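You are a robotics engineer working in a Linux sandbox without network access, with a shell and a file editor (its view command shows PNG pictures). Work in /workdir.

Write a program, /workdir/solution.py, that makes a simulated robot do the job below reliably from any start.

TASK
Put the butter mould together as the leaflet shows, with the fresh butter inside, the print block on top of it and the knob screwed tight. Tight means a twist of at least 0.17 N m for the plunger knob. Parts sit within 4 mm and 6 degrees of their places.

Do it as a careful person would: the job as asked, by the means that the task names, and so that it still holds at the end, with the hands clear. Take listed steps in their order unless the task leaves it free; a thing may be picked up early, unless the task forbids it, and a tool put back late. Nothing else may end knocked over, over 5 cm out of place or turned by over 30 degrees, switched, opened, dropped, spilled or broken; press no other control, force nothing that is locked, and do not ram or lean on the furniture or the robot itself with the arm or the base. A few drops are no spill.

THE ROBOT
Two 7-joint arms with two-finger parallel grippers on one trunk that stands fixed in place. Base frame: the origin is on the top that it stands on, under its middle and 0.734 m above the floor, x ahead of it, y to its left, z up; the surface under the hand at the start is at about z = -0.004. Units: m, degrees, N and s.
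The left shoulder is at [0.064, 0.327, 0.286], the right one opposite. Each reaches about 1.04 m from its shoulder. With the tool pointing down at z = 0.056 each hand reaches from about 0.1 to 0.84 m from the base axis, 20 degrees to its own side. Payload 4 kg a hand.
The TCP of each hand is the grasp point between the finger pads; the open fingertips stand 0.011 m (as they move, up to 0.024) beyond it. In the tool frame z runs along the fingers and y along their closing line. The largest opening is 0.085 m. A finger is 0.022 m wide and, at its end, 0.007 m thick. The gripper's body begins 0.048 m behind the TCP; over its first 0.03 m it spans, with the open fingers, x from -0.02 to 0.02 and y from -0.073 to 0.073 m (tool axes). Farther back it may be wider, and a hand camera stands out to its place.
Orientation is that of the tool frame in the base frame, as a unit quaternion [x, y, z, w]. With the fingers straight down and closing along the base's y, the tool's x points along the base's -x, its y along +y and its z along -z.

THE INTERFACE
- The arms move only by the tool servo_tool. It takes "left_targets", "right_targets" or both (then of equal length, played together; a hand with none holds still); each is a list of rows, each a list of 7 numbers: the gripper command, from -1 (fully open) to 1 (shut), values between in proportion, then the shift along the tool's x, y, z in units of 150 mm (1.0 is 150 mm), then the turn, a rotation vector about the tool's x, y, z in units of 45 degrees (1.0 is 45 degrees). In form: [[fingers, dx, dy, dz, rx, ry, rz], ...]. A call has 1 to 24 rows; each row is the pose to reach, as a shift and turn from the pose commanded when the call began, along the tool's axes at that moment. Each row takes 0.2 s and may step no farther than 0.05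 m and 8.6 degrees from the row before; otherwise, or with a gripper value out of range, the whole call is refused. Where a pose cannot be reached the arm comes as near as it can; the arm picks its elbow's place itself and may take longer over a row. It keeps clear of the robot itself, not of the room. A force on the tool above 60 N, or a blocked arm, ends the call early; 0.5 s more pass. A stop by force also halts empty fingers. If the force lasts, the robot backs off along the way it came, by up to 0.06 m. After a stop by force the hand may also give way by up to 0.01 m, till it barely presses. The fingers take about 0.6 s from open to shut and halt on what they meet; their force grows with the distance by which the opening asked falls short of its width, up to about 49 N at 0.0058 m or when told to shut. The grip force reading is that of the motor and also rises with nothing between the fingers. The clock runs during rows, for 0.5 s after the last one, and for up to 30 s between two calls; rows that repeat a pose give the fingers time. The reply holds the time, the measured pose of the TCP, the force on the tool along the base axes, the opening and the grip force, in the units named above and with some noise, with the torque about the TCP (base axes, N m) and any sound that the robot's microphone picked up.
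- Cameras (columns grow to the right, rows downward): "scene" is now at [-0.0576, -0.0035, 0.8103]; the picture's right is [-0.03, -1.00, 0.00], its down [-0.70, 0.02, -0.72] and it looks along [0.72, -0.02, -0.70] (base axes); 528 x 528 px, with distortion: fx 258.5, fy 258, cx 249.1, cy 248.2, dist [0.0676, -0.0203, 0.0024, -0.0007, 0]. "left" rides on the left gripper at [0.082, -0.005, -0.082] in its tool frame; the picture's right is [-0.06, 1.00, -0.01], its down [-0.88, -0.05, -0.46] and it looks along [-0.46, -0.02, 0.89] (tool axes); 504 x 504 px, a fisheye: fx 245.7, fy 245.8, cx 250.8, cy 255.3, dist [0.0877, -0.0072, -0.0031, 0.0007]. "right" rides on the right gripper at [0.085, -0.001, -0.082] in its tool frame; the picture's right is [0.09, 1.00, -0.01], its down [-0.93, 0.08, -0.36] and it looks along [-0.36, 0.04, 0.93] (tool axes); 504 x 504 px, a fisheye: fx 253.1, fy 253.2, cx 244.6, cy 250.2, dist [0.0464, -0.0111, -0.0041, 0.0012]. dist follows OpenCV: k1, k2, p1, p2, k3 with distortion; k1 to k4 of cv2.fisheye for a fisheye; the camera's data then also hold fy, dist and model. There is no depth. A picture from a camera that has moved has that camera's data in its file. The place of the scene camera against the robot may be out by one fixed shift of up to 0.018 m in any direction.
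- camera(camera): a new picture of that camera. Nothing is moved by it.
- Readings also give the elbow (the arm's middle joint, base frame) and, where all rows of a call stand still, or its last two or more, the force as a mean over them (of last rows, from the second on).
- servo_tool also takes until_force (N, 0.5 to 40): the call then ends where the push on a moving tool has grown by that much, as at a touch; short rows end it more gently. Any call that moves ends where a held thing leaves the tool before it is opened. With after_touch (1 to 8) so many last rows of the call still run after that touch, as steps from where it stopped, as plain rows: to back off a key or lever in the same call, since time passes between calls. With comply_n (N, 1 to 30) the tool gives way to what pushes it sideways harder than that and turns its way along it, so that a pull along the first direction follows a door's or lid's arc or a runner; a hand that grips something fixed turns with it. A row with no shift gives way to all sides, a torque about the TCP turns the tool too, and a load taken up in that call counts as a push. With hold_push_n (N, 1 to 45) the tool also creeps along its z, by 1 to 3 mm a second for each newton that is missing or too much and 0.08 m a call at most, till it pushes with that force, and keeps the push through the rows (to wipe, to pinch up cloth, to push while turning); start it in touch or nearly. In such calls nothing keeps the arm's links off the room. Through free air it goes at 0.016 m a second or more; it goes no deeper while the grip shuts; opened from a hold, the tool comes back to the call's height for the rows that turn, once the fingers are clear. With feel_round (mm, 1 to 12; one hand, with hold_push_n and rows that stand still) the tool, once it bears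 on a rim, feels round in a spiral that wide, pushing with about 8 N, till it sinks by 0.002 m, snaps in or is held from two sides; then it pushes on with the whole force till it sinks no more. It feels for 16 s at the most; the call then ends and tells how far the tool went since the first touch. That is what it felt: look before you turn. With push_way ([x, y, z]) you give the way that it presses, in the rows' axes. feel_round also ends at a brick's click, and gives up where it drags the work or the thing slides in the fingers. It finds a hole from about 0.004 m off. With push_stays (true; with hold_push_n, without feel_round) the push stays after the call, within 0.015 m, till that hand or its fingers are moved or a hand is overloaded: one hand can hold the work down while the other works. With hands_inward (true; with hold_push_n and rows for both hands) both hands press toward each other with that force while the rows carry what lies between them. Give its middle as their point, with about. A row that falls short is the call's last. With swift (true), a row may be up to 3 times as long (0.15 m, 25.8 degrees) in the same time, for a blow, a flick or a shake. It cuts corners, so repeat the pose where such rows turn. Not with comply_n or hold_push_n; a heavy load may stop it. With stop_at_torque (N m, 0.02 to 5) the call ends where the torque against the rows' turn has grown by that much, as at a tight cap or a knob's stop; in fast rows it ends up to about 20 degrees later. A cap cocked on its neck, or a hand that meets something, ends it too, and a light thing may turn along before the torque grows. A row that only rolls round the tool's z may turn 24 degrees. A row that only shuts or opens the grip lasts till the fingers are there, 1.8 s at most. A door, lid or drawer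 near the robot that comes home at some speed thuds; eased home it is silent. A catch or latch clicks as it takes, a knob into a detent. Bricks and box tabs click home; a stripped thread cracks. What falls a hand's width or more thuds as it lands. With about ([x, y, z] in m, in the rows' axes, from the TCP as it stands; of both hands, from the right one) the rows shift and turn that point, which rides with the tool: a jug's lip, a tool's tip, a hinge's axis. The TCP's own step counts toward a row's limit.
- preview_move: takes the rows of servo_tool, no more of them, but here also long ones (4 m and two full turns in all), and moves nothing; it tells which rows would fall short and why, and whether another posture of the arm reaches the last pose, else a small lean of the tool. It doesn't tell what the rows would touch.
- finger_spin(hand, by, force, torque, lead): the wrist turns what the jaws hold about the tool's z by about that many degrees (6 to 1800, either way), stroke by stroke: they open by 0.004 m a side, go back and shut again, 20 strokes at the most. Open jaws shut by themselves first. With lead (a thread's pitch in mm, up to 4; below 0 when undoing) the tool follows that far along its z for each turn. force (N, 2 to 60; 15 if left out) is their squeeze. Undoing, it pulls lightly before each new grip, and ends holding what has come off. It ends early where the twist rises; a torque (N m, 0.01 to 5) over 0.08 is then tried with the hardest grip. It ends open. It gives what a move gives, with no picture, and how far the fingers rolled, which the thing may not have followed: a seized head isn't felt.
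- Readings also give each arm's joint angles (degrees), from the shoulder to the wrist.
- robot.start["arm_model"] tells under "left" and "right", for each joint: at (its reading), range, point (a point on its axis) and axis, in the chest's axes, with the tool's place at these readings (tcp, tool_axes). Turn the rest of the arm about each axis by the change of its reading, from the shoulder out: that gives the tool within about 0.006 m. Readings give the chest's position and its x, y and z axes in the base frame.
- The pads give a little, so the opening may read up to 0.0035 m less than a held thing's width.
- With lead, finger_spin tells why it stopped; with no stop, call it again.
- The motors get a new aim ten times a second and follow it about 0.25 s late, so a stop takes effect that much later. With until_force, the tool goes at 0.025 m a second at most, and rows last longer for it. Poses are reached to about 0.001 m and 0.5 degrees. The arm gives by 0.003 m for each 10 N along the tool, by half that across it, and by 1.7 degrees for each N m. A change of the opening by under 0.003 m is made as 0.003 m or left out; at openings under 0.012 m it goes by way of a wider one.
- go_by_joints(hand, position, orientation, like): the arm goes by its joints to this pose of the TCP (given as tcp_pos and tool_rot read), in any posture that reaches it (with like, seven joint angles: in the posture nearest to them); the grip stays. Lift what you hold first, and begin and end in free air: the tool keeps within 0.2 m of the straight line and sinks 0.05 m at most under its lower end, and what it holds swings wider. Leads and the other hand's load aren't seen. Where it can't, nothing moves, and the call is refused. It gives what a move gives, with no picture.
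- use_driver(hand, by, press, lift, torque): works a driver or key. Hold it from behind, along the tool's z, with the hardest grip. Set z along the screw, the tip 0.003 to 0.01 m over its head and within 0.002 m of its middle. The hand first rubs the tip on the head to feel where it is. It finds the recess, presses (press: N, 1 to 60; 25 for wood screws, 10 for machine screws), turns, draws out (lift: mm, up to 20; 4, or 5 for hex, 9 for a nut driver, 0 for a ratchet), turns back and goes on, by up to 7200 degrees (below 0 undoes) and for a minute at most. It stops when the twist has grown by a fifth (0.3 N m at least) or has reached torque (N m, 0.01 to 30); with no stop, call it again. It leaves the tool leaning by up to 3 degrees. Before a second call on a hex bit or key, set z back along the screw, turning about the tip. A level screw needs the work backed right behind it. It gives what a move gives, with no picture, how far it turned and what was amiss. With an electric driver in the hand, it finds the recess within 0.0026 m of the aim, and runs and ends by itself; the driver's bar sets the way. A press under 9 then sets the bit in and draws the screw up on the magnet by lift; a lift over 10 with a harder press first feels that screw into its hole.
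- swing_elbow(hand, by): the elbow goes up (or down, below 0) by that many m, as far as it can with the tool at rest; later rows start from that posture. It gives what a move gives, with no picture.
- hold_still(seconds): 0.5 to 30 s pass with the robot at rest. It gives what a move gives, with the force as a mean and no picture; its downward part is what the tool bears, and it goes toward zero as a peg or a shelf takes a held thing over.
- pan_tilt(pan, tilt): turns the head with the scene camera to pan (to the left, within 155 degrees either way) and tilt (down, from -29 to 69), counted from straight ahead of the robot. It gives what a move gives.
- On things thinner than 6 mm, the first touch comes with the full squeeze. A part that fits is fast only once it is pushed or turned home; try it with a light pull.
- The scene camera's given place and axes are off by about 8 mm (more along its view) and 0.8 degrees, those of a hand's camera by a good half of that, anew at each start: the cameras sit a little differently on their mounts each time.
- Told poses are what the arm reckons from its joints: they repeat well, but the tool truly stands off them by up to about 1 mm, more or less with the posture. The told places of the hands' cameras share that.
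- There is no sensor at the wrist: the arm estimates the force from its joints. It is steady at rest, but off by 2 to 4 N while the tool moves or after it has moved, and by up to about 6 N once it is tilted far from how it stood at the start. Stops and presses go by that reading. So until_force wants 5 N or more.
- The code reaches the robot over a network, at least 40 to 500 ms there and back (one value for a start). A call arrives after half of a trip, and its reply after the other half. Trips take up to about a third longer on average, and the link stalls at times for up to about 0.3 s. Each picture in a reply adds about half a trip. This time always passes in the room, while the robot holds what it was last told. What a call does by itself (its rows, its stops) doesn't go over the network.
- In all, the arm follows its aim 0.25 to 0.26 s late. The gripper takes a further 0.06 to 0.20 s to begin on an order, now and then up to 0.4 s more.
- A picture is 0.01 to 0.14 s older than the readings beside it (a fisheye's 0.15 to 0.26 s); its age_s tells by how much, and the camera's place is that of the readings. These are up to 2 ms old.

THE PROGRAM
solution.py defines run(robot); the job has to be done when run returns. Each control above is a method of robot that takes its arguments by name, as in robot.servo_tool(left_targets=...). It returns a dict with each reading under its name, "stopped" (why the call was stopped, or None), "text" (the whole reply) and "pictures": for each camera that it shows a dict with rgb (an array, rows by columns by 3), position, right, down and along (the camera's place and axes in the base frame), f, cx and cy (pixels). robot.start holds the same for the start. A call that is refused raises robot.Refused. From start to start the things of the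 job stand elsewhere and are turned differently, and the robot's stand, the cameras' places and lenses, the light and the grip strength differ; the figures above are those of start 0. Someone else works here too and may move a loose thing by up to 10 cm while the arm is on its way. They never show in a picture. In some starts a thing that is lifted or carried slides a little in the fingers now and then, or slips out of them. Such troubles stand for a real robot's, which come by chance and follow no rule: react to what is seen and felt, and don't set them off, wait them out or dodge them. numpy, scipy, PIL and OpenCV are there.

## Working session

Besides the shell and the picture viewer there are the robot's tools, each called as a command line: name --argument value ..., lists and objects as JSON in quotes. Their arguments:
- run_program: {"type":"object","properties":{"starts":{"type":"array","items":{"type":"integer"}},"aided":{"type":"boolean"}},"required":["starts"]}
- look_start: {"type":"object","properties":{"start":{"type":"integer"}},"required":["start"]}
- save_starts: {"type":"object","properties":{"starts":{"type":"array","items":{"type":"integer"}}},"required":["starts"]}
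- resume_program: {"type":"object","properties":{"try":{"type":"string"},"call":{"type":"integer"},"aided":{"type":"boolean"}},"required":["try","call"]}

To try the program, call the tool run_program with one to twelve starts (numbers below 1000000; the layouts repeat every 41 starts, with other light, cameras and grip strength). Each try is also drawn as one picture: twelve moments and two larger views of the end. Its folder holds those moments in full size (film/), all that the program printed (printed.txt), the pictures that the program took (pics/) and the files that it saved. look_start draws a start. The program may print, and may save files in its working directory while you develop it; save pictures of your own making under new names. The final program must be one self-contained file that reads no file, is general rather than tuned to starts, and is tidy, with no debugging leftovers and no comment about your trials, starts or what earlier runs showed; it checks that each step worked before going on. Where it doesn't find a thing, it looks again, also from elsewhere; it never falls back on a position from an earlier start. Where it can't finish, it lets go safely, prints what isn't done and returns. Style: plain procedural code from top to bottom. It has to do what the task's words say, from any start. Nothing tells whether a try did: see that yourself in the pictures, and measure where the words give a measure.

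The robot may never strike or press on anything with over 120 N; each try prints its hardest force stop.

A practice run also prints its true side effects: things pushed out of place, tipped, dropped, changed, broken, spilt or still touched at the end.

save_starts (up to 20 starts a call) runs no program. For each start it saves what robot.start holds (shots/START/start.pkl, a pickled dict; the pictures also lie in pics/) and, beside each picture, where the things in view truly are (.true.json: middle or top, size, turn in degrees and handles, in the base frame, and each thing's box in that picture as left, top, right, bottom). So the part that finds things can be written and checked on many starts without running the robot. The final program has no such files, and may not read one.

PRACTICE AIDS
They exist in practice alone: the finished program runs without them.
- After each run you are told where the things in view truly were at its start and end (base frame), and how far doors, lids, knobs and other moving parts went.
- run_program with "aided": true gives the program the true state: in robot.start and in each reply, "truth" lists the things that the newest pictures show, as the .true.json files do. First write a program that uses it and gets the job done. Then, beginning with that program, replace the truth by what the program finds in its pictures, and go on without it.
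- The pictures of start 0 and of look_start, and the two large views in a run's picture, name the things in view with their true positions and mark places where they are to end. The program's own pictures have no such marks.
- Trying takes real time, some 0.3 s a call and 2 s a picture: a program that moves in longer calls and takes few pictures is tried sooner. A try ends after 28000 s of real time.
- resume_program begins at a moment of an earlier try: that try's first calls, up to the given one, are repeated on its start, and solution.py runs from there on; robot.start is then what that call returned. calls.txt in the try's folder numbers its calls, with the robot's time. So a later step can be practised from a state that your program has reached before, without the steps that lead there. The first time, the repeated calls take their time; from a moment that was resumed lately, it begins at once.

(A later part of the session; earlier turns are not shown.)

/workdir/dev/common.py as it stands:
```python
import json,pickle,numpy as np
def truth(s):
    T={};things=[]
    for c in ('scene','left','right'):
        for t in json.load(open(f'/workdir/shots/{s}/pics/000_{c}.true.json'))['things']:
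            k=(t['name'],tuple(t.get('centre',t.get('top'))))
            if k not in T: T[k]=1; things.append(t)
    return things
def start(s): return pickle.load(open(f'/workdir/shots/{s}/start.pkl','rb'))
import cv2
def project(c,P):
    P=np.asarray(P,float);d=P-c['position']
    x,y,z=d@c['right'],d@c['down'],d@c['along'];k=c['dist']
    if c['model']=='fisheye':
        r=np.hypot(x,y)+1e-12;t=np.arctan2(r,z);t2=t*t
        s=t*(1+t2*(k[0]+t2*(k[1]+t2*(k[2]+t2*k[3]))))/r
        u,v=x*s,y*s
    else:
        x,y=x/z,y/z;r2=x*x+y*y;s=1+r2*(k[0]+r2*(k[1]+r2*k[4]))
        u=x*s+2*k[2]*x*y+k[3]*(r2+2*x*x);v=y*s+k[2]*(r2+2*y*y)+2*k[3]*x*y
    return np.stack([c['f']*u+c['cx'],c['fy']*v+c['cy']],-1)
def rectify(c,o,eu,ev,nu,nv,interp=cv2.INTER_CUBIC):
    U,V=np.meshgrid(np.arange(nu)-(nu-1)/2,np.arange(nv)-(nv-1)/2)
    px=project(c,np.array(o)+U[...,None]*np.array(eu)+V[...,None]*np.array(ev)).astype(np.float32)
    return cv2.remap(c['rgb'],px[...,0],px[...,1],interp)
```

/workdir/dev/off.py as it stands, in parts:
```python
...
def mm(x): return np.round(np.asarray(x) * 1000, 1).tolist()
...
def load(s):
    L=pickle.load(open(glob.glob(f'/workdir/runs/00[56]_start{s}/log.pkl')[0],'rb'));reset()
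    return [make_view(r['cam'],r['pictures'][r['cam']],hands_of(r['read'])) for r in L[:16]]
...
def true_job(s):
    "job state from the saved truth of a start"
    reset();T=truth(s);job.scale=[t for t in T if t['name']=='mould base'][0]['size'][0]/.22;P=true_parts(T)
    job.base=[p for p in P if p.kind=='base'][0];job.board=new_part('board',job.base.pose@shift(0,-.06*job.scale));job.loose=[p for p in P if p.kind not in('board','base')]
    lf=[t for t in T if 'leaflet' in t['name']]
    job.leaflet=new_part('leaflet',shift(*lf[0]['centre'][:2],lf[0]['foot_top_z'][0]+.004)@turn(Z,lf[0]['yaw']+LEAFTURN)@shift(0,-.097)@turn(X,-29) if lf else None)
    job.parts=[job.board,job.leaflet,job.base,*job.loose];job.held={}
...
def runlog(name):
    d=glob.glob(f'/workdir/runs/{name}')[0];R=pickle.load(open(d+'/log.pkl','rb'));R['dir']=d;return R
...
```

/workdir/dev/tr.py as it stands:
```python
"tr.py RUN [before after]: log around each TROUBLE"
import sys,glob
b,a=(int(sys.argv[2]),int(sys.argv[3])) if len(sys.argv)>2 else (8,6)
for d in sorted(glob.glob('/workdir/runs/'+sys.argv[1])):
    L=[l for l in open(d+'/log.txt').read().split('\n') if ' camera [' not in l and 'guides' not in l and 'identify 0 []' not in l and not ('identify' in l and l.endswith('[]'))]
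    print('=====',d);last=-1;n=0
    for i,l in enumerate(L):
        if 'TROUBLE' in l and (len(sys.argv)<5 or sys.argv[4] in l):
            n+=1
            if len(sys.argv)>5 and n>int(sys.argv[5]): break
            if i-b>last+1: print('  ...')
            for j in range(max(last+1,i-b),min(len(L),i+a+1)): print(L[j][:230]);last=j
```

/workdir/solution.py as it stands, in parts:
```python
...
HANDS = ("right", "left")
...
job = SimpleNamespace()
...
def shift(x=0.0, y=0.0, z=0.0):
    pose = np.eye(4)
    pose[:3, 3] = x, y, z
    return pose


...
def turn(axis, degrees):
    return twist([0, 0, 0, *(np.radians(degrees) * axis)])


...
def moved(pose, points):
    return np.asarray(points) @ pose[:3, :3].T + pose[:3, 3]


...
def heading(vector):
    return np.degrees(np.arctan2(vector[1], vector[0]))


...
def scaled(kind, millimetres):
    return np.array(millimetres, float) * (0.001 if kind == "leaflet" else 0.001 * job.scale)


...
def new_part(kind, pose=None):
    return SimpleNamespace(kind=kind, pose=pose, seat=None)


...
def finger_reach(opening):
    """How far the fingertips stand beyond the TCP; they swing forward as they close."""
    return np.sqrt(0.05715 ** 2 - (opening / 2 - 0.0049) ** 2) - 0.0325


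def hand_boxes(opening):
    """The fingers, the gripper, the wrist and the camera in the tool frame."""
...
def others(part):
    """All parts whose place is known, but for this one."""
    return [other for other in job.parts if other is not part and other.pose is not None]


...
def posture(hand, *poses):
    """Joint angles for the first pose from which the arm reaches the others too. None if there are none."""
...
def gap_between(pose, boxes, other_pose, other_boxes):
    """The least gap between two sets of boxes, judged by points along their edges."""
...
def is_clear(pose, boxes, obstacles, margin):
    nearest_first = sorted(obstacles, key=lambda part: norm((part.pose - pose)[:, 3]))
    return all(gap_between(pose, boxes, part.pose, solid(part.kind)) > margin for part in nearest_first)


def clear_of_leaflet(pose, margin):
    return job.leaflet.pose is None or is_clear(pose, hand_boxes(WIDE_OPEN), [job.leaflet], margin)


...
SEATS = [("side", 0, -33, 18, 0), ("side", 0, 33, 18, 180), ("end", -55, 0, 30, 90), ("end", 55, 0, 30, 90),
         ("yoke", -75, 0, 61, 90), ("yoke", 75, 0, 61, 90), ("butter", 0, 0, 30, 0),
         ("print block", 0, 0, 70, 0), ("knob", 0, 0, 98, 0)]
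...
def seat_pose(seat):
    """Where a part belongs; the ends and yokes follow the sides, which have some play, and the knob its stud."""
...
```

run_program --starts '[4,10,29,9]' --aided true

```text
start 4: the program ran to its end; ended at 901 s after 394 calls; force stops 0; side effects: none; picture: runs/016_start4/film.png
truly, at the start (base frame, m): mould base middle [0.478, 0.053, 0.022], turned 41.0 degrees; long mould side middle [0.255, -0.091, 0.039], turned 41.0 degrees; short mould end middle [0.373, -0.123, 0.033], turned 41.0 degrees; yoke middle [0.281, -0.145, 0.022], turned 164.0 degrees; long mould side middle [0.65, 0.257, 0.039], turned 41.0 degrees; short mould end middle [0.666, 0.135, 0.033], turned -139.0 degrees; yoke middle [0.704, 0.205, 0.022], turned 117.0 degrees; block of fresh butter middle [0.431, -0.19, 0.026], turned 129.0 degrees; print block middle [0.62, -0.002, 0.026], turned -46.0 degrees; plunger knob middle [0.822, 0.039, 0.013], turned 17.0 degrees; black work board middle [0.516, 0.01, 0.007], turned 41.0 degrees; butter mould leaflet middle [0.277, 0.193, 0.128], turned 42.0 degrees
truly, at the end (base frame, m): mould base middle [0.485, 0.052, 0.022], turned 37.0 degrees; long mould side middle [0.504, 0.026, 0.057], turned 37.0 degrees; short mould end middle [0.441, 0.019, 0.063], turned -143.0 degrees; yoke middle [0.425, 0.008, 0.082], turned -143.0 degrees; long mould side middle [0.465, 0.078, 0.057], turned -143.0 degrees; short mould end middle [0.527, 0.084, 0.063], turned -143.0 degrees; yoke middle [0.542, 0.096, 0.082], turned 37.0 degrees; print block middle [0.482, 0.052, 0.095], turned 36.0 degrees; plunger knob middle [0.482, 0.052, 0.121], turned -29.0 degrees; butter mould leaflet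 middle [0.277, 0.193, 0.128], turned 42.0 degrees
the butter doesn't seem to sit in its place
done
cpu 33 calls 394

start 10: the program ran to its end; ended at 833 s after 379 calls; force stops 0; side effects: none; picture: runs/016_start10/film.png
truly, at the start (base frame, m): mould base middle [0.439, 0.022, 0.019], turned 43.0 degrees; long mould side middle [0.226, -0.122, 0.036], turned 43.0 degrees; short mould end middle [0.342, -0.151, 0.03], turned 43.0 degrees; yoke middle [0.488, -0.154, 0.019], turned 118.0 degrees; long mould side middle [0.602, 0.223, 0.036], turned -138.0 degrees; short mould end middle [0.62, 0.105, 0.03], turned -137.0 degrees; yoke middle [0.736, 0.193, 0.019], turned 94.0 degrees; block of fresh butter middle [0.343, -0.305, 0.023], turned -142.0 degrees; print block middle [0.606, -0.034, 0.023], turned 81.0 degrees; plunger knob middle [0.666, 0.053, 0.022], turned 177.0 degrees; butter mould leaflet middle [0.28, 0.224, 0.126], turned 47.0 degrees; black work board middle [0.478, -0.019, 0.004], turned 43.0 degrees
truly, at the end (base frame, m): mould base middle [0.443, 0.022, 0.019], turned 41.0 degrees; long mould side middle [0.463, -0.002, 0.053], turned 40.0 degrees; short mould end middle [0.403, -0.012, 0.058], turned -140.0 degrees; yoke middle [0.389, -0.024, 0.077], turned -140.0 degrees; long mould side middle [0.423, 0.046, 0.053], turned -140.0 degrees; short mould end middle [0.483, 0.056, 0.058], turned -140.0 degrees; yoke middle [0.497, 0.068, 0.077], turned 41.0 degrees; block of fresh butter middle [0.443, 0.022, 0.052], turned -139.0 degrees; print block middle [0.442, 0.022, 0.089], turned 39.0 degrees; plunger knob middle [0.442, 0.022, 0.115], turned -88.0 degrees; butter mould leaflet middle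 [0.28, 0.224, 0.126], turned 47.0 degrees
done
cpu 31 calls 379

start 29: the program ran to its end; ended at 800 s after 375 calls; force stops 0; side effects: none; picture: runs/016_start29/film.png
truly, at the start (base frame, m): mould base middle [0.418, 0.052, 0.02], turned 51.0 degrees; long mould side middle [0.219, -0.13, 0.038], turned 51.0 degrees; short mould end middle [0.343, -0.142, 0.032], turned 51.0 degrees; yoke middle [0.304, -0.189, 0.02], turned -94.0 degrees; long mould side middle [0.557, 0.285, 0.038], turned 51.0 degrees; short mould end middle [0.594, 0.166, 0.032], turned -129.0 degrees; yoke middle [0.73, 0.232, 0.02], turned -44.0 degrees; block of fresh butter middle [0.42, -0.219, 0.025], turned 146.0 degrees; print block middle [0.68, 0.043, 0.025], turned -145.0 degrees; plunger knob middle [0.511, 0.308, 0.023], turned -137.0 degrees; butter mould leaflet middle [0.234, 0.233, 0.126], turned 48.0 degrees; black work board middle [0.465, 0.015, 0.005], turned 51.0 degrees
truly, at the end (base frame, m): mould base middle [0.419, 0.053, 0.02], turned 51.0 degrees; long mould side middle [0.444, 0.032, 0.056], turned 51.0 degrees; short mould end middle [0.383, 0.01, 0.062], turned 50.0 degrees; yoke middle [0.372, -0.005, 0.082], turned -129.0 degrees; long mould side middle [0.393, 0.074, 0.056], turned -129.0 degrees; short mould end middle [0.454, 0.095, 0.062], turned -130.0 degrees; yoke middle [0.466, 0.11, 0.082], turned -129.0 degrees; print block middle [0.418, 0.052, 0.094], turned -131.0 degrees; plunger knob middle [0.418, 0.052, 0.121], turned 5.0 degrees; butter mould leaflet middle [0.234, 0.233, 0.126], turned 48.0 degrees
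done
cpu 31 calls 375

start 9: the program ran to its end; ended at 868 s after 395 calls; force stops 0; side effects: none; picture: runs/016_start9/film.png
truly, at the start (base frame, m): mould base middle [0.422, 0.048, 0.024], turned 42.0 degrees; long mould side middle [0.198, -0.098, 0.042], turned 42.0 degrees; short mould end middle [0.318, -0.129, 0.036], turned 42.0 degrees; yoke middle [0.464, -0.191, 0.024], turned 140.0 degrees; long mould side middle [0.594, 0.253, 0.042], turned 42.0 degrees; short mould end middle [0.612, 0.155, 0.036], turned 51.0 degrees; yoke middle [0.702, 0.138, 0.024], turned -135.0 degrees; block of fresh butter middle [0.587, -0.102, 0.029], turned 49.0 degrees; print block middle [0.572, -0.027, 0.029], turned -141.0 degrees; plunger knob middle [0.706, 0.051, 0.027], turned 170.0 degrees; black work board middle [0.461, 0.004, 0.009], turned 42.0 degrees; butter mould leaflet middle [0.259, 0.224, 0.13], turned 40.0 degrees
truly, at the end (base frame, m): mould base middle [0.422, 0.049, 0.024], turned 42.0 degrees; long mould side middle [0.444, 0.024, 0.059], turned 41.0 degrees; short mould end middle [0.381, 0.013, 0.065], turned -139.0 degrees; yoke middle [0.367, 0.001, 0.085], turned -139.0 degrees; long mould side middle [0.401, 0.074, 0.059], turned -139.0 degrees; short mould end middle [0.463, 0.085, 0.065], turned 41.0 degrees; yoke middle [0.477, 0.098, 0.085], turned -139.0 degrees; block of fresh butter middle [0.422, 0.05, 0.058], turned 42.0 degrees; print block middle [0.421, 0.048, 0.097], turned -140.0 degrees; plunger knob middle [0.421, 0.048, 0.123], turned 139.0 degrees; butter mould leaflet middle [0.259, 0.224, 0.13], turned 40.0 degrees
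the butter doesn't seem to sit in its place
done
cpu 32 calls 395
```

```bash
cd /workdir && cat > dev/moves.py <<'EOF'
"moves.py RUN WORD: changes of a thing's truth over a run"
from off import *
for d in sorted(glob.glob('/workdir/runs/'+sys.argv[1])):
    R=runlog(d.split('/')[-1]);last=None;print(d)
    for i,e in enumerate(R['log']):
        T=[t for t in (e.get('reply') or {}).get('truth') or [] if sys.argv[2] in t['name']]
        c=[tuple(t['centre'])+(t['yaw'],t.get('tilt')) for t in T]
        if c and c!=last: print(' ',i+1,c);last=c
EOF
cd dev; python3 moves.py '016_start4' base; cd ..; grep -v " camera \[" runs/016_start4/log.txt | sed -n '/lowered knob/,$p' | cut -c1-250 | awk 'NR<26 || NR>44'; python3 dev/tr.py '016_start[49]' 12 12
```

```text
/workdir/runs/016_start4
  1 [(0.478, 0.053, 0.022, 41.0, 0)]
  354 [(0.478, 0.053, 0.021, 41.0, 0)]
  356 [(0.478, 0.054, 0.021, 41.0, 0)]
  380 [(0.485, 0.052, 0.021, 37.0, 0)]
  384 [(0.485, 0.052, 0.022, 37.0, 0)]
    lowered knob stop 6.8 short 8.9 d[0.0, -0.3, 8.9] r[0.1, -0.1, 0.0]
341 t645.3 servo l  p[472.2, 58.1, 155.3] F[-0.2, 0.5, 2.8] w32.7 g80.6
    rubbed -0.7
342 t646.5 servo l  p[471.9, 58.0, 154.3] F[-0.3, -1.0, 2.2] w41.7 g0.2
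343 t648.2 servo l  p[471.3, 58.0, 195.0] F[0.3, 0.5, -0.1] w41.7 g0.0
344 t649.6 servo l  p[471.6, 58.1, 195.0] F[0.0, 0.2, -0.3] w85.2 g0.1
    track base *0.93 d[-0.1, -0.4, 0.0] r[0.0, -0.0, 0.0] | 0.93 
    guides ['d[0.6, -0.2, -0.0] r[-0.2, 0.0, 0.0]', 'd[-0.2, -0.1, 0.0] r[-0.2, 0.0, 0.1]', 'd[-1.0, 0.8, 0.2] r[-0.4, -0.1, -0.3]'] last d[-0.7, 0.7, 0.0] r[-0.0, 0.0, 0.2]
    track knob *0.73 d[1.0, 0.1, -0.9] r[0.9, -0.4, -0.0] | 0.73 
    sits ('knob', 0, 0, 98, 0) [-0.4, 0.9, 7.4] d[0.4, 1.3, 7.4] r[0.9, -0.4, 0.0]
348 t657.0 go_by l  p[477.2, 52.9, 190.5] F[1.4, -0.8, -0.4] w85.2 g0.2 q[35, 32, 2, 86, -1, 63, -82]
349 t658.7 servo r  p[592.4, -146.4, 254.2] F[1.1, -1.1, 2.1] w0.0 g56.2
350 t665.3 go_by r  p[407.9, -121.6, 190.5] F[0.7, -0.8, 2.8] w0.0 g56.7 q[0, 17, -1, 136, -82, 41, 49]
351 t666.7 go_by r  p[407.7, -121.4, 165.2] F[0.1, -1.7, 2.3] w0.0 g56.7 q[0, 22, -2, 137, -90, 40, 59]
352 t668.9 servo r  p[425.8, -76.2, 75.6] F[-0.3, -3.1, 2.6] w0.0 g56.7
353 t670.9 servo r {'until_force': 8} p[431.0, -62.4, 62.2] F[-0.1, -2.9, 1.8] w0.0 g56.6
354 t673.6 servo r {'hold_push_n': 15, 'push_way': [1.7365624555301726e-05, 0.7070064586740857, 0.7072070892543164], 'push_stays': True} p[431.1, -62.4, 55.8] F[-1.9, -6.0, 14.9] w0.0 g56.1
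355 t675.4 servo l  p[477.1, 53.3, 150.0] F[1.4, 1.2, 0.1] w47.1 g0.2
356 t684.7 finge l {'by': 170, 'lead': 1.218292196983903, 'torque': 0.35} p[477.0, 54.2, 150.1] F[0.9, 1.6, 0.6] w47.7 g0.1 q[12, 40, -37, 88, 26, 61, 65] ['fingers rolled: 170.0', 'strokes: 2']
357 t690.3 servo l  p[476.8, 53.1, 149.7] F[0.3, 0.0, -0.3] w47.7 g0.0
358 t699.7 finge l {'by': 170, 'lead': 1.218292196983903, 'torque': 0.35} p[476.7, 52.8, 149.5] F[0.2, 1.2, 0.5] w48.0 g0.0 q[13, 39, -34, 88, 24, 60, 67] ['fingers rolled: 170.0', 'strokes: 2']
359 t705.2 servo l  p[477.3, 53.0, 149.2] F[0.2, 1.2, -0.2] w48.0 g0.0
360 t714.9 finge l {'by': 170, 'lead': 1.218292196983903, 'torque': 0.35} p[477.2, 53.7, 148.8] F[0.3, 0.8, -0.2] w48.0 g0.0 q[13, 39, -33, 88, 23, 60, 68] ['fingers rolled: 170.0', 'strokes: 2']
361 t720.4 servo l  p[476.6, 53.1, 147.8] F[0.2, 1.4, -1.0] w48.0 g0.1
362 t729.7 finge l {'by': 170, 'lead': 1.218292196983903, 'torque': 0.35} p[478.7, 53.5, 147.8] F[0.1, 1.3, -0.1] w47.1 g0.1 q[14, 39, -33, 88, 23, 60, 67] ['fingers rolled: 170.0', 'strokes: 2']
382 t874.2 servo l  p[478.6, 53.7, 185.0] F[0.3, -0.6, -0.2] w56.7 g0.1
383 t875.6 servo l  p[478.7, 53.6, 184.9] F[0.3, -0.6, -0.2] w85.2 g0.1
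384 t877.8 servo r  p[407.4, -121.9, 117.7] F[0.7, -3.1, 2.2] w0.0 g56.5
385 t879.5 servo r  p[407.5, -121.6, 117.4] F[0.6, -3.1, 2.2] w85.2 g0.1
386 t881.1 servo r  p[406.9, -122.2, 190.3] F[0.1, -1.9, 2.7] w85.2 g0.0
387 t887.7 go_by r  p[592.1, -146.1, 254.2] F[1.5, -0.1, 1.0] w85.2 g0.0 q[4, 47, 0, 54, -29, 94, -62]
    track base *0.86 d[4.8, -6.0, 0.0] r[0.0, 0.0, -4.1] | 0.86 
    guides ['d[-0.5, -0.2, -0.0] r[-0.1, 0.0, -0.1]', 'd[0.2, -1.4, -0.0] r[-0.2, 0.0, 0.0]', 'd[0.5, -1.6, 0.2] r[-0.4, -0.1, -0.5]'] last d[0.8, -1.4, -0.0] r[0.0, 0.0, -0.3]
    track knob *0.81 d[-2.7, 2.4, -0.6] r[-0.0, -0.0, 0.0] | 0.79 
391 t890.9 servo l  p[479.5, 53.5, 189.8] F[-0.3, 1.0, -0.5] w85.2 g0.0
392 t895.0 go_by r  p[419.5, -440.2, 379.4] F[1.6, 2.6, 0.7] w85.2 g0.1 q[-16, 8, 2, 84, 0, 87, 1]
393 t897.6 go_by l  p[479.1, 53.4, 380.4] F[0.3, 0.0, -0.6] w85.2 g0.0 q[34, 26, 0, 59, 1, 94, 17]
394 t901.0 go_by l  p[419.4, 480.1, 380.1] F[-0.1, 0.5, 0.9] w85.2 g0.1 q[-22, 10, 2, 82, 0, 88, 0]
===== /workdir/runs/016_start4
  ...
260 t494.9 servo r  p[476.9, 53.7, 141.1] F[0.1, 1.0, -0.7] w48.0 g3.5
    track butter *0.93 d[-0.0, 0.1, -0.2] r[-0.0, 0.2, -0.1] | 0.93  | 0.93 
    track base *0.89 d[-0.0, -0.2, -0.0] r[0.0, 0.0, -0.0] | 0.89 
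264 t498.7 servo r  p[476.8, 53.0, 137.4] F[1.4, 1.2, -1.1] w48.0 g3.1
265 t502.3 servo r {'until_force': 8} p[476.7, 53.6, 110.8] F[0.2, 0.1, 0.5] w48.0 g3.0
    lowered butter stop 29.5 short 29 d[0.1, -0.3, 29.0] r[0.1, -0.1, 0.2]
266 t503.4 servo r  p[477.2, 53.7, 111.2] F[0.2, 0.0, 2.2] w56.7 g0.2
267 t505.2 servo r  p[476.9, 53.3, 151.5] F[-0.2, 0.7, 0.0] w56.7 g0.0
268 t506.4 servo r  p[476.8, 53.3, 151.1] F[-0.2, 0.8, 0.0] w85.2 g0.0
    track base *0.89 d[-0.0, 0.2, -0.0] r[-0.0, 0.0, 0.0] | 0.89 
    track butter 0.70  | *0.78 d[4.0, 0.1, -4.2] r[-0.6, -1.0, -0.5]
    sits ('butter', 0, 0, 30, 0) [-2.4, -2.8, -4.2] d[4.0, 0.3, -4.2] r[-0.6, -1.0, -0.5]
    TROUBLE the butter doesn't seem to sit in its place
272 t509.8 servo r  p[476.6, 53.3, 190.4] F[-0.3, 2.1, 1.1] w85.2 g0.0
273 t513.4 go_by l  p[420.0, 480.3, 380.4] F[0.0, -0.1, 2.3] w85.2 g0.1 q[-21, 10, 3, 82, -1, 88, 0]
274 t520.9 go_by r  p[472.7, 11.0, 217.1] F[0.0, 1.4, 1.2] w85.2 g0.0 q[40, 35, 2, 75, -1, 70, -131]
277 t528.0 go_by r  p[515.0, 48.8, 216.9] F[1.0, 0.6, 1.6] w85.2 g0.1 q[39, 43, -1, 60, 1, 78, -43]
280 t534.9 go_by r  p[476.7, 91.1, 217.4] F[0.0, 0.0, -0.2] w85.2 g0.0 q[44, 43, -2, 60, 2, 78, 41]
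283 t542.0 go_by r  p[434.7, 53.1, 217.0] F[0.1, 0.2, 1.6] w85.2 g0.0 q[43, 35, -4, 75, 3, 70, 130]
    track butter *0.95 d[-3.7, -0.6, 3.4] r[1.1, 0.8, -0.6] | 0.95 
    sits ('butter', 0, 0, 30, 0) [-0.4, 0.2, -0.9] d[0.2, -0.2, -0.9] r[0.5, -0.2, -1.1]
286 t555.1 go_by r  p[477.7, -176.1, 254.8] F[0.0, -1.3, 0.6] w85.2 g0.0 q[-1, 21, 1, 100, -36, 65, -70]
    pick print block left cost 0.34 [620.1, -1.8, 21.0] d[-0.0, 0.0, 35.8] r[0.0, 180.0, 0.0] 0.07566
287 t559.1 go_by l  p[620.6, -1.1, 191.0] F[-1.2, 0.9, -0.2] w85.2 g0.0 q[30, 54, 0, 43, 0, 84, 16]
    track print block *0.99 d[-0.4, -0.3, 0.0] r[0.0, -0.0, 0.0] | 0.99 
===== /workdir/runs/016_start9
  ...
    track base *0.78 d[-0.0, 0.2, -0.0] r[-0.0, 0.0, 0.1] | 0.75 
266 t502.9 servo r  p[421.3, 48.3, 149.2] F[-1.0, -1.2, -0.3] w48.3 g3.1
    track butter *0.73 d[-0.0, 0.1, 0.1] r[0.0, -0.2, -0.1] | 0.73  | 0.73 
    track base *0.78 d[0.1, 0.1, -0.0] r[-0.0, 0.0, -0.0] | 0.77 
270 t506.8 servo r  p[421.0, 48.1, 144.2] F[-1.0, 0.1, 0.4] w48.3 g3.0
271 t510.8 servo r {'until_force': 8} p[421.5, 48.2, 113.0] F[-0.7, 0.3, -0.5] w48.3 g3.2
    lowered butter stop 24.5 short 24 d[0.0, 0.0, 24.0] r[0.0, -0.1, 0.1]
272 t512.0 servo r  p[421.5, 48.2, 113.4] F[-0.6, 0.2, 1.1] w57.3 g0.0
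273 t514.0 servo r  p[421.1, 48.2, 153.5] F[-1.9, 0.1, -1.0] w57.3 g0.0
274 t515.4 servo r  p[421.1, 48.2, 153.4] F[-1.9, 0.1, -0.9] w85.1 g0.1
    track base *0.79 d[0.1, 0.0, -0.0] r[-0.0, 0.0, -0.0] | 0.78 
    track butter *0.43 d[-0.5, -0.2, -0.5] r[0.5, 0.1, -0.1] | 0.43 
    TROUBLE the butter doesn't seem to sit in its place
278 t518.9 servo r  p[421.3, 48.0, 190.0] F[0.7, -1.0, 0.7] w85.1 g0.0
279 t522.4 go_by l  p[419.6, 480.1, 380.2] F[-1.2, -1.6, -0.4] w85.1 g0.0 q[-20, 10, 3, 82, 0, 88, 0]
280 t529.6 go_by r  p[422.6, 8.9, 219.1] F[1.1, 0.2, 0.7] w85.1 g0.1 q[44, 29, 1, 84, -1, 67, -131]
283 t536.8 go_by r  p[462.0, 49.2, 219.1] F[-0.7, -0.7, 0.7] w85.1 g0.0 q[43, 37, 0, 70, 0, 73, -42]
286 t543.8 go_by r  p[421.8, 88.4, 219.3] F[0.2, -1.7, -1.0] w85.1 g0.1 q[48, 37, -2, 70, 1, 73, 41]
289 t551.0 go_by r  p[381.6, 47.3, 218.7] F[0.4, 0.3, 0.7] w85.1 g0.0 q[50, 29, 0, 84, 0, 66, 132]
    track butter *0.90 d[0.0, 1.1, -0.2] r[0.1, -0.1, 0.4] | 0.90 
    sits ('butter', 0, 0, 30, 0) [-0.8, 0.7, -0.2] d[-0.1, 1.0, -0.2] r[0.1, -0.1, 0.4]
292 t556.7 go_by l  p[536.6, 247.4, 254.4] F[-4.4, 0.1, -0.5] w85.1 g0.2 q[-5, 38, 2, 70, -26, 92, -50]
    pick print block right cost 0.36 [572.5, -26.7, 22.9] d[0.0, -0.0, 35.8] r[-180.0, 0.0, 0.0] 0.07601
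293 t563.9 go_by r  p[572.6, -26.8, 189.5] F[-0.3, 0.9, 0.8] w85.1 g0.1 q[30, 44, 0, 62, 0, 74, 9]
    track print block *0.98 d[0.2, 0.5, 0.0] r[-0.0, 0.0, 0.0] | 0.98 
```

```bash
cd /workdir && for s in 4 10 29 9; do grep -v " camera \[" runs/016_start$s/log.txt | grep "hold_push" | cut -c130-250; grep -v " camera \[" runs/016_start$s/log.txt | grep -B2 -A1 "torque asked" | cut -c1-30,80-330;  done; python3 - <<'EOF'
import sys; sys.path.insert(0,'/workdir/dev')
from off import *
for s in (4,10,29,9):
    R=runlog(f'016_start{s}')
    print(s,[ (e['reply']['right_wrist_force'],e['reply']['left_wrist_force'][2]) for e in R['log'] if e['name']=='finger_spin'][-3:], [mm(e['reply']['right_tcp_pos']) for e in R['log'] if e['name']=='finger_spin'][-2:])
EOF
ls runs/016_start4/film
```

```text
: True} p[431.1, -62.4, 55.8] F[-1.9, -6.0, 14.9] w0.0 g56.1
378 t848.8 finge l {'by': 170,.7, 53.3, 143.6] F[-0.2, 2.7, 1.2] w47.1 g0.1 q[15, 39, -31, 89, 23, 58, 68] ['fingers rolled: 170.0', 'strokes: 2']
379 t854.4 servo l  p[476.9, 5
380 t871.3 finge l {'by': 170,.8, 54.1, 145.0] F[0.3, 0.0, 0.1] w47.7 g0.0 q[26, 36, -13, 89, 10, 56, 9] ['fingers rolled: 136.0', 'strokes: 3', 'stopped: the twist at the wrist rose to the torque asked for']
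381 t872.5 servo l  p[479.8, 5
 True} p[402.5, -92.1, 52.8] F[-1.2, -2.4, 15.2] w0.0 g65.2
363 t784.5 finge l {'by': 170,.8, 22.5, 137.9] F[0.4, -0.1, -0.5] w47.4 g0.0 q[19, 38, -32, 92, 23, 56, 62] ['fingers rolled: 170.0', 'strokes: 2']
364 t790.1 servo l  p[439.6, 2
365 t802.2 finge l {'by': 170,.4, 22.0, 137.9] F[-0.3, -1.2, -0.9] w45.4 g0.0 q[47, 34, 12, 92, -8, 54, -78] ['fingers rolled: 2.0', 'strokes: 2', 'stopped: the twist at the wrist rose to the torque asked for']
366 t803.4 servo l  p[441.4, 2
True} p[392.0, -71.8, 54.7] F[0.4, -3.1, 13.2] w0.0 g58.8
360 t751.6 finge l {'by': 170,9.5, 51.9, 143.8] F[-1.8, -1.6, 0.7] w48.0 g0.0 q[16, 34, -33, 98, 22, 54, 62] ['fingers rolled: 170.0', 'strokes: 2']
361 t757.1 servo l  p[418.4, 5
362 t773.8 finge l {'by': 170,8.3, 51.9, 144.0] F[-1.7, -0.3, -0.4] w48.8 g0.0 q[33, 30, -7, 99, 4, 51, -20] ['fingers rolled: 113.0', 'strokes: 3', 'stopped: the twist at the wrist rose to the torque asked for']
363 t775.0 servo l  p[418.5, 5
 True} p[382.3, -69.4, 58.3] F[-2.3, -1.1, 13.7] w0.0 g65.0
379 t816.9 finge l {'by': 170,1.9, 47.5, 146.2] F[-1.8, 0.7, -1.3] w48.1 g0.1 q[16, 35, -33, 97, 22, 55, 63] ['fingers rolled: 170.0', 'strokes: 2']
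380 t822.5 servo l  p[422.7, 4
381 t838.7 finge l {'by': 170,1.3, 47.9, 145.9] F[-1.4, 0.1, -4.1] w46.7 g0.1 q[37, 30, -1, 98, 1, 52, -38] ['fingers rolled: 92.0', 'strokes: 3', 'stopped: the twist at the wrist rose to the torque asked for']
382 t839.9 servo l  p[421.3, 4
4 [([-0.4, -4.4, 14.4], 1.2), ([-0.2, -4.2, 14.2], 1.2), ([-1.1, -2.8, 15.6], 0.1)] [[431.8, -61.7, 55.8], [431.1, -60.8, 55.9]]
10 [([-0.3, -1.0, 14.7], -1.8), ([-0.4, -1.0, 14.7], -0.5), ([-0.1, 0.3, 14.3], -0.9)] [[402.5, -91.4, 52.8], [402.8, -91.2, 52.8]]
29 [([0.8, -2.0, 15.6], 0.4), ([0.9, -2.0, 15.4], 0.7), ([1.0, -2.0, 15.5], -0.4)] [[392.7, -71.3, 54.5], [392.8, -71.2, 54.5]]
9 [([-2.2, -0.2, 15.8], 0.1), ([-2.2, -0.1, 15.8], -1.3), ([-2.1, 0.0, 15.7], -4.1)] [[382.6, -68.6, 58.3], [382.6, -68.5, 58.3]]
00_0s.png
01_31s.png
02_74s.png
03_98s.png
04_136s.png
05_215s.png
06_269s.png
07_385s.png
08_475s.png
09_589s.png
10_834s.png
11_901s.png
```

View /workdir/runs/016_start4/film.png

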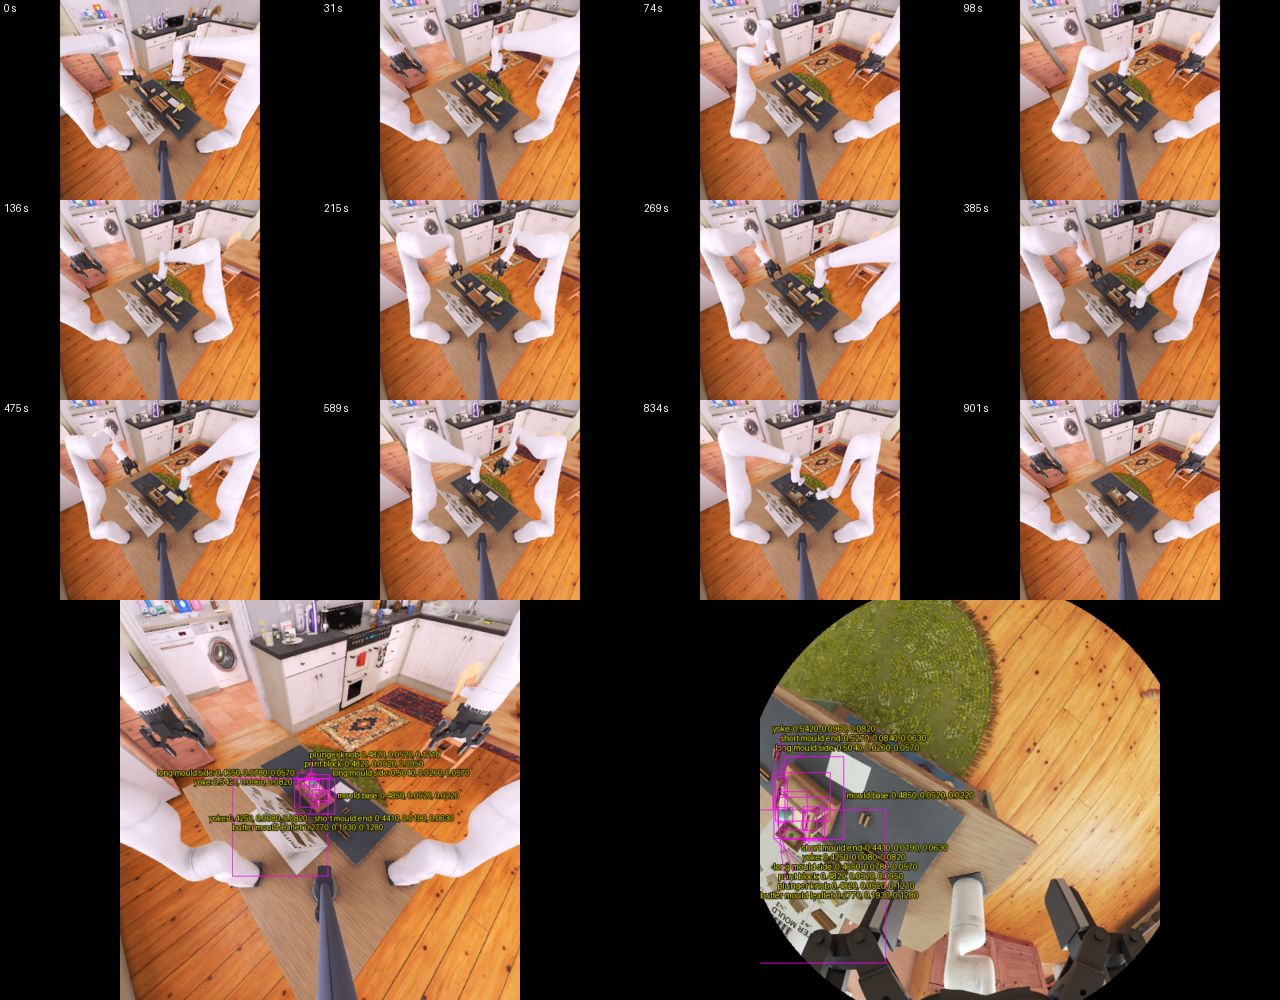

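```bash
cd /workdir && ls runs/014_start5; sed -n 340,356p runs/016_start4/calls.txt | cut -c1-150; ls -t /tmp/*.py | head; grep -l "log.pkl" /tmp/*.py dev/*.py
```

```text
calls.txt
film
film.png
pics
printed.txt
solution.py
340 640.3 s servo_tool
341 645.3 s servo_tool
342 646.5 s servo_tool
343 648.2 s servo_tool
344 649.6 s servo_tool
345 650.9 s hold_still
346 651.1 s camera
347 651.5 s camera
348 657.0 s go_by_joints
349 658.7 s servo_tool
350 665.3 s go_by_joints
351 666.7 s go_by_joints
352 668.9 s servo_tool
353 670.9 s servo_tool
354 673.6 s servo_tool
355 675.4 s servo_tool
356 684.7 s finger_spin
/tmp/e.py
dev/explib.py
dev/geo.py
dev/off.py
dev/show.py
dev/wrap.py
```

```bash
cd /workdir && tail -25 runs/014_start5/solution.py | cut -c1-300; cat runs/014_start5/printed.txt | head -5 | cut -c1-200
```

```text
import numpy as np
from scipy.spatial.transform import Rotation
def run(robot):
    r=robot.start
    h='left' if r['left_gripper_width']<0.06 else 'right'
    R=Rotation.from_quat(r[h+'_tool_rot']).as_matrix();cur=np.zeros(3);p0=np.array(r[h+'_tcp_pos'])*1000
    def go(*pts):
        nonlocal cur
        rows=[[1,*(R.T@(np.array(p)-cur)/150),0,0,0] for p in pts];cur=np.array(pts[-1],float)
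        return robot.servo_tool(**{h+'_targets':rows})
    T=lambda r:[np.round(np.array(t['centre'])*1000).astype(int).tolist() for t in r['truth'] if 'knob' in t['name'] or 'print' in t['name']]
    print(p0,T(robot.camera(camera='left')))
    for x,y in [(-4,0),(-3,0),(-2.5,0),(-2,0),(-1.5,0),(-1,0),(-.5,0),(0,0),(1,0),(2,0)]:
        a=go((*cur[:2],5),(x,y,5),(x,y,0),(x,y,-3))
        b=go(*[(x,y,-z) for z in (4,5,6,7,8,8)])
        c=go((x,y,-4),(x,y,0),(x,y,5))
        f=lambda r:np.round(np.array(r[h+'_tcp_pos'])*1000-(*p0[:2],0),1).tolist()
        print((x,y),f(a)[:2],f(b),round(b[h+'_wrist_force'][2]-a[h+'_wrist_force'][2],1),T(robot.camera(camera='left')))
[396.8  38.1 160.2] [[397, 38, 95], [398, 38, 136]]
(-4, 0) [-3.8, 0.6] [-3.4, 0.8, 154.9] 5.3 [[397, 38, 95], [394, 39, 142]]
(-3, 0) [-2.3, 0.6] [-2.6, 0.9, 155.1] 5.0 [[398, 38, 95], [395, 39, 141]]
(-2.5, 0) [-2.0, 0.3] [-2.0, 1.0, 155.3] 4.3 [[398, 38, 95], [395, 40, 142]]
(-2, 0) [-1.8, 0.8] [-1.6, 1.2, 155.2] 5.1 [[398, 39, 95], [396, 39, 142]]
```

```bash
cd /workdir && cat > dev/build.py <<'EOF'
"""build.py [final] | with EXTRA.py | resume RUN CALL EXTRA.py: concatenates src/*.py into solution.py.
resume embeds the job state of the last camera call <= CALL and runs experiment() from EXTRA.py"""
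import sys,glob,pickle,base64
text=''.join(open(f).read() for f in sorted(glob.glob('/workdir/src/*.py')))
if 'final' in sys.argv: text=''.join(l for l in text.splitlines(True) if '#DBG' not in l)
else:
    if 'with' in sys.argv: text+='\n\n'+open(sys.argv[2]).read()
    if 'resume' in sys.argv:
        L=pickle.load(open(f'/workdir/runs/{sys.argv[2]}/log.pkl','rb'))['log'][:int(sys.argv[3])]
        st=[e['state'] for e in L if e.get('state')][-1]
        text+='\n\n'+open(sys.argv[4]).read()+f'''
def run(robot):
    import pickle,base64
    vars(job).update(pickle.loads(base64.b64decode({base64.b64encode(pickle.dumps(st))!r})))
    job.robot=robot;job.reply=robot.hold_still(seconds=0.5)
    experiment()
'''
    text+=open('/workdir/dev/wrap.py').read()
compile(text,'solution.py','exec');open('/workdir/solution.py','w').write(text);print(len(text.splitlines()),'lines')
EOF
cd dev; cat > t10.py <<'EOF'
from off import *
from collections import Counter
cnt=Counter()
for s in range(40):
    true_job(s)
    for p in job.loose: p.seat=None
    job.loose=[new_part(x[0]) for x in SEATS]
    for p,x in zip(job.loose,SEATS): p.pose=seat_pose(x)
    for p,x in zip(job.loose,SEATS): p.seat=x
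    job.parts=[job.board,job.leaflet,job.base,*job.loose];job.held=None
    stud=moved(job.base.pose, scaled("knob", SEATS[-1][1:4]));c=shift(*stud+(0.017+finger_reach(.034))*Z)
    for hand in HANDS:
      for (x,y),tilt,roll in product(((100,0),(-100,0),(0,-57)),(35,45,55,65),(0,180)):
        spot = job.base.pose @ shift(*scaled("base", (x, y, 30))) @ turn(Z, heading((x, y)))
        pose = spot @ shift(z=0.008) @ turn(Y, 180+tilt) @ turn(Z, roll) @ shift(z=-finger_reach(.085))
        start = shift(z=0.04) @ pose @ shift(z=-0.06)
        if posture(hand,start,pose) is None: continue
        if not is_clear(shift(z=.003)@pose,hand_boxes(.085),others(job.base),0.002): continue
        if not (clear_of_leaflet(pose,.02) and clear_of_leaflet(start,.02)): continue
        g=min(gap_between(pose,hand_boxes(.085),c@turn(Z,a)@turn(Y,180),hand_boxes(.05)) for a in range(0,360,30))
        cnt[(hand,x,y,tilt,roll,round(g*50)*20)]+=1
for k,v in sorted(cnt.items()): print(k,v)
EOF
python3 t10.py
```

```text
('left', -100, 0, 35, 0, 0) 28
('left', -100, 0, 35, 180, 40) 13
('left', -100, 0, 35, 180, 60) 15
('left', -100, 0, 45, 0, 0) 8
('left', -100, 0, 45, 0, 20) 19
('left', -100, 0, 45, 180, 60) 21
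('left', -100, 0, 45, 180, 80) 6
('left', -100, 0, 55, 0, 40) 27
('left', -100, 0, 55, 180, 80) 1
('left', -100, 0, 65, 0, 60) 27
('left', 0, -57, 35, 0, -20) 1
('left', 0, -57, 35, 180, 20) 1
('left', 100, 0, 35, 0, 0) 40
('left', 100, 0, 35, 180, 40) 16
('left', 100, 0, 35, 180, 60) 24
('left', 100, 0, 45, 0, 0) 9
('left', 100, 0, 45, 0, 20) 31
('left', 100, 0, 45, 180, 60) 26
('left', 100, 0, 45, 180, 80) 14
('left', 100, 0, 55, 0, 40) 37
('left', 100, 0, 55, 180, 80) 2
('left', 100, 0, 55, 180, 100) 1
('left', 100, 0, 65, 0, 60) 33
('right', -100, 0, 35, 0, 0) 17
('right', -100, 0, 35, 180, 40) 6
('right', -100, 0, 35, 180, 60) 11
('right', -100, 0, 45, 0, 0) 1
('right', -100, 0, 45, 0, 20) 11
('right', -100, 0, 45, 180, 60) 5
('right', -100, 0, 45, 180, 80) 8
('right', -100, 0, 55, 0, 40) 10
('right', -100, 0, 55, 180, 100) 1
('right', -100, 0, 65, 0, 60) 8
('right', 0, -57, 35, 0, -20) 30
('right', 0, -57, 35, 180, 20) 30
('right', 0, -57, 45, 0, -20) 27
('right', 0, -57, 45, 180, 20) 4
('right', 0, -57, 45, 180, 40) 23
('right', 0, -57, 55, 0, 0) 27
('right', 0, -57, 55, 180, 40) 22
('right', 0, -57, 55, 180, 60) 5
('right', 0, -57, 65, 0, 20) 9
('right', 0, -57, 65, 0, 40) 18
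('right', 100, 0, 35, 0, 0) 2
('right', 100, 0, 35, 180, 40) 1
('right', 100, 0, 35, 180, 60) 1
```

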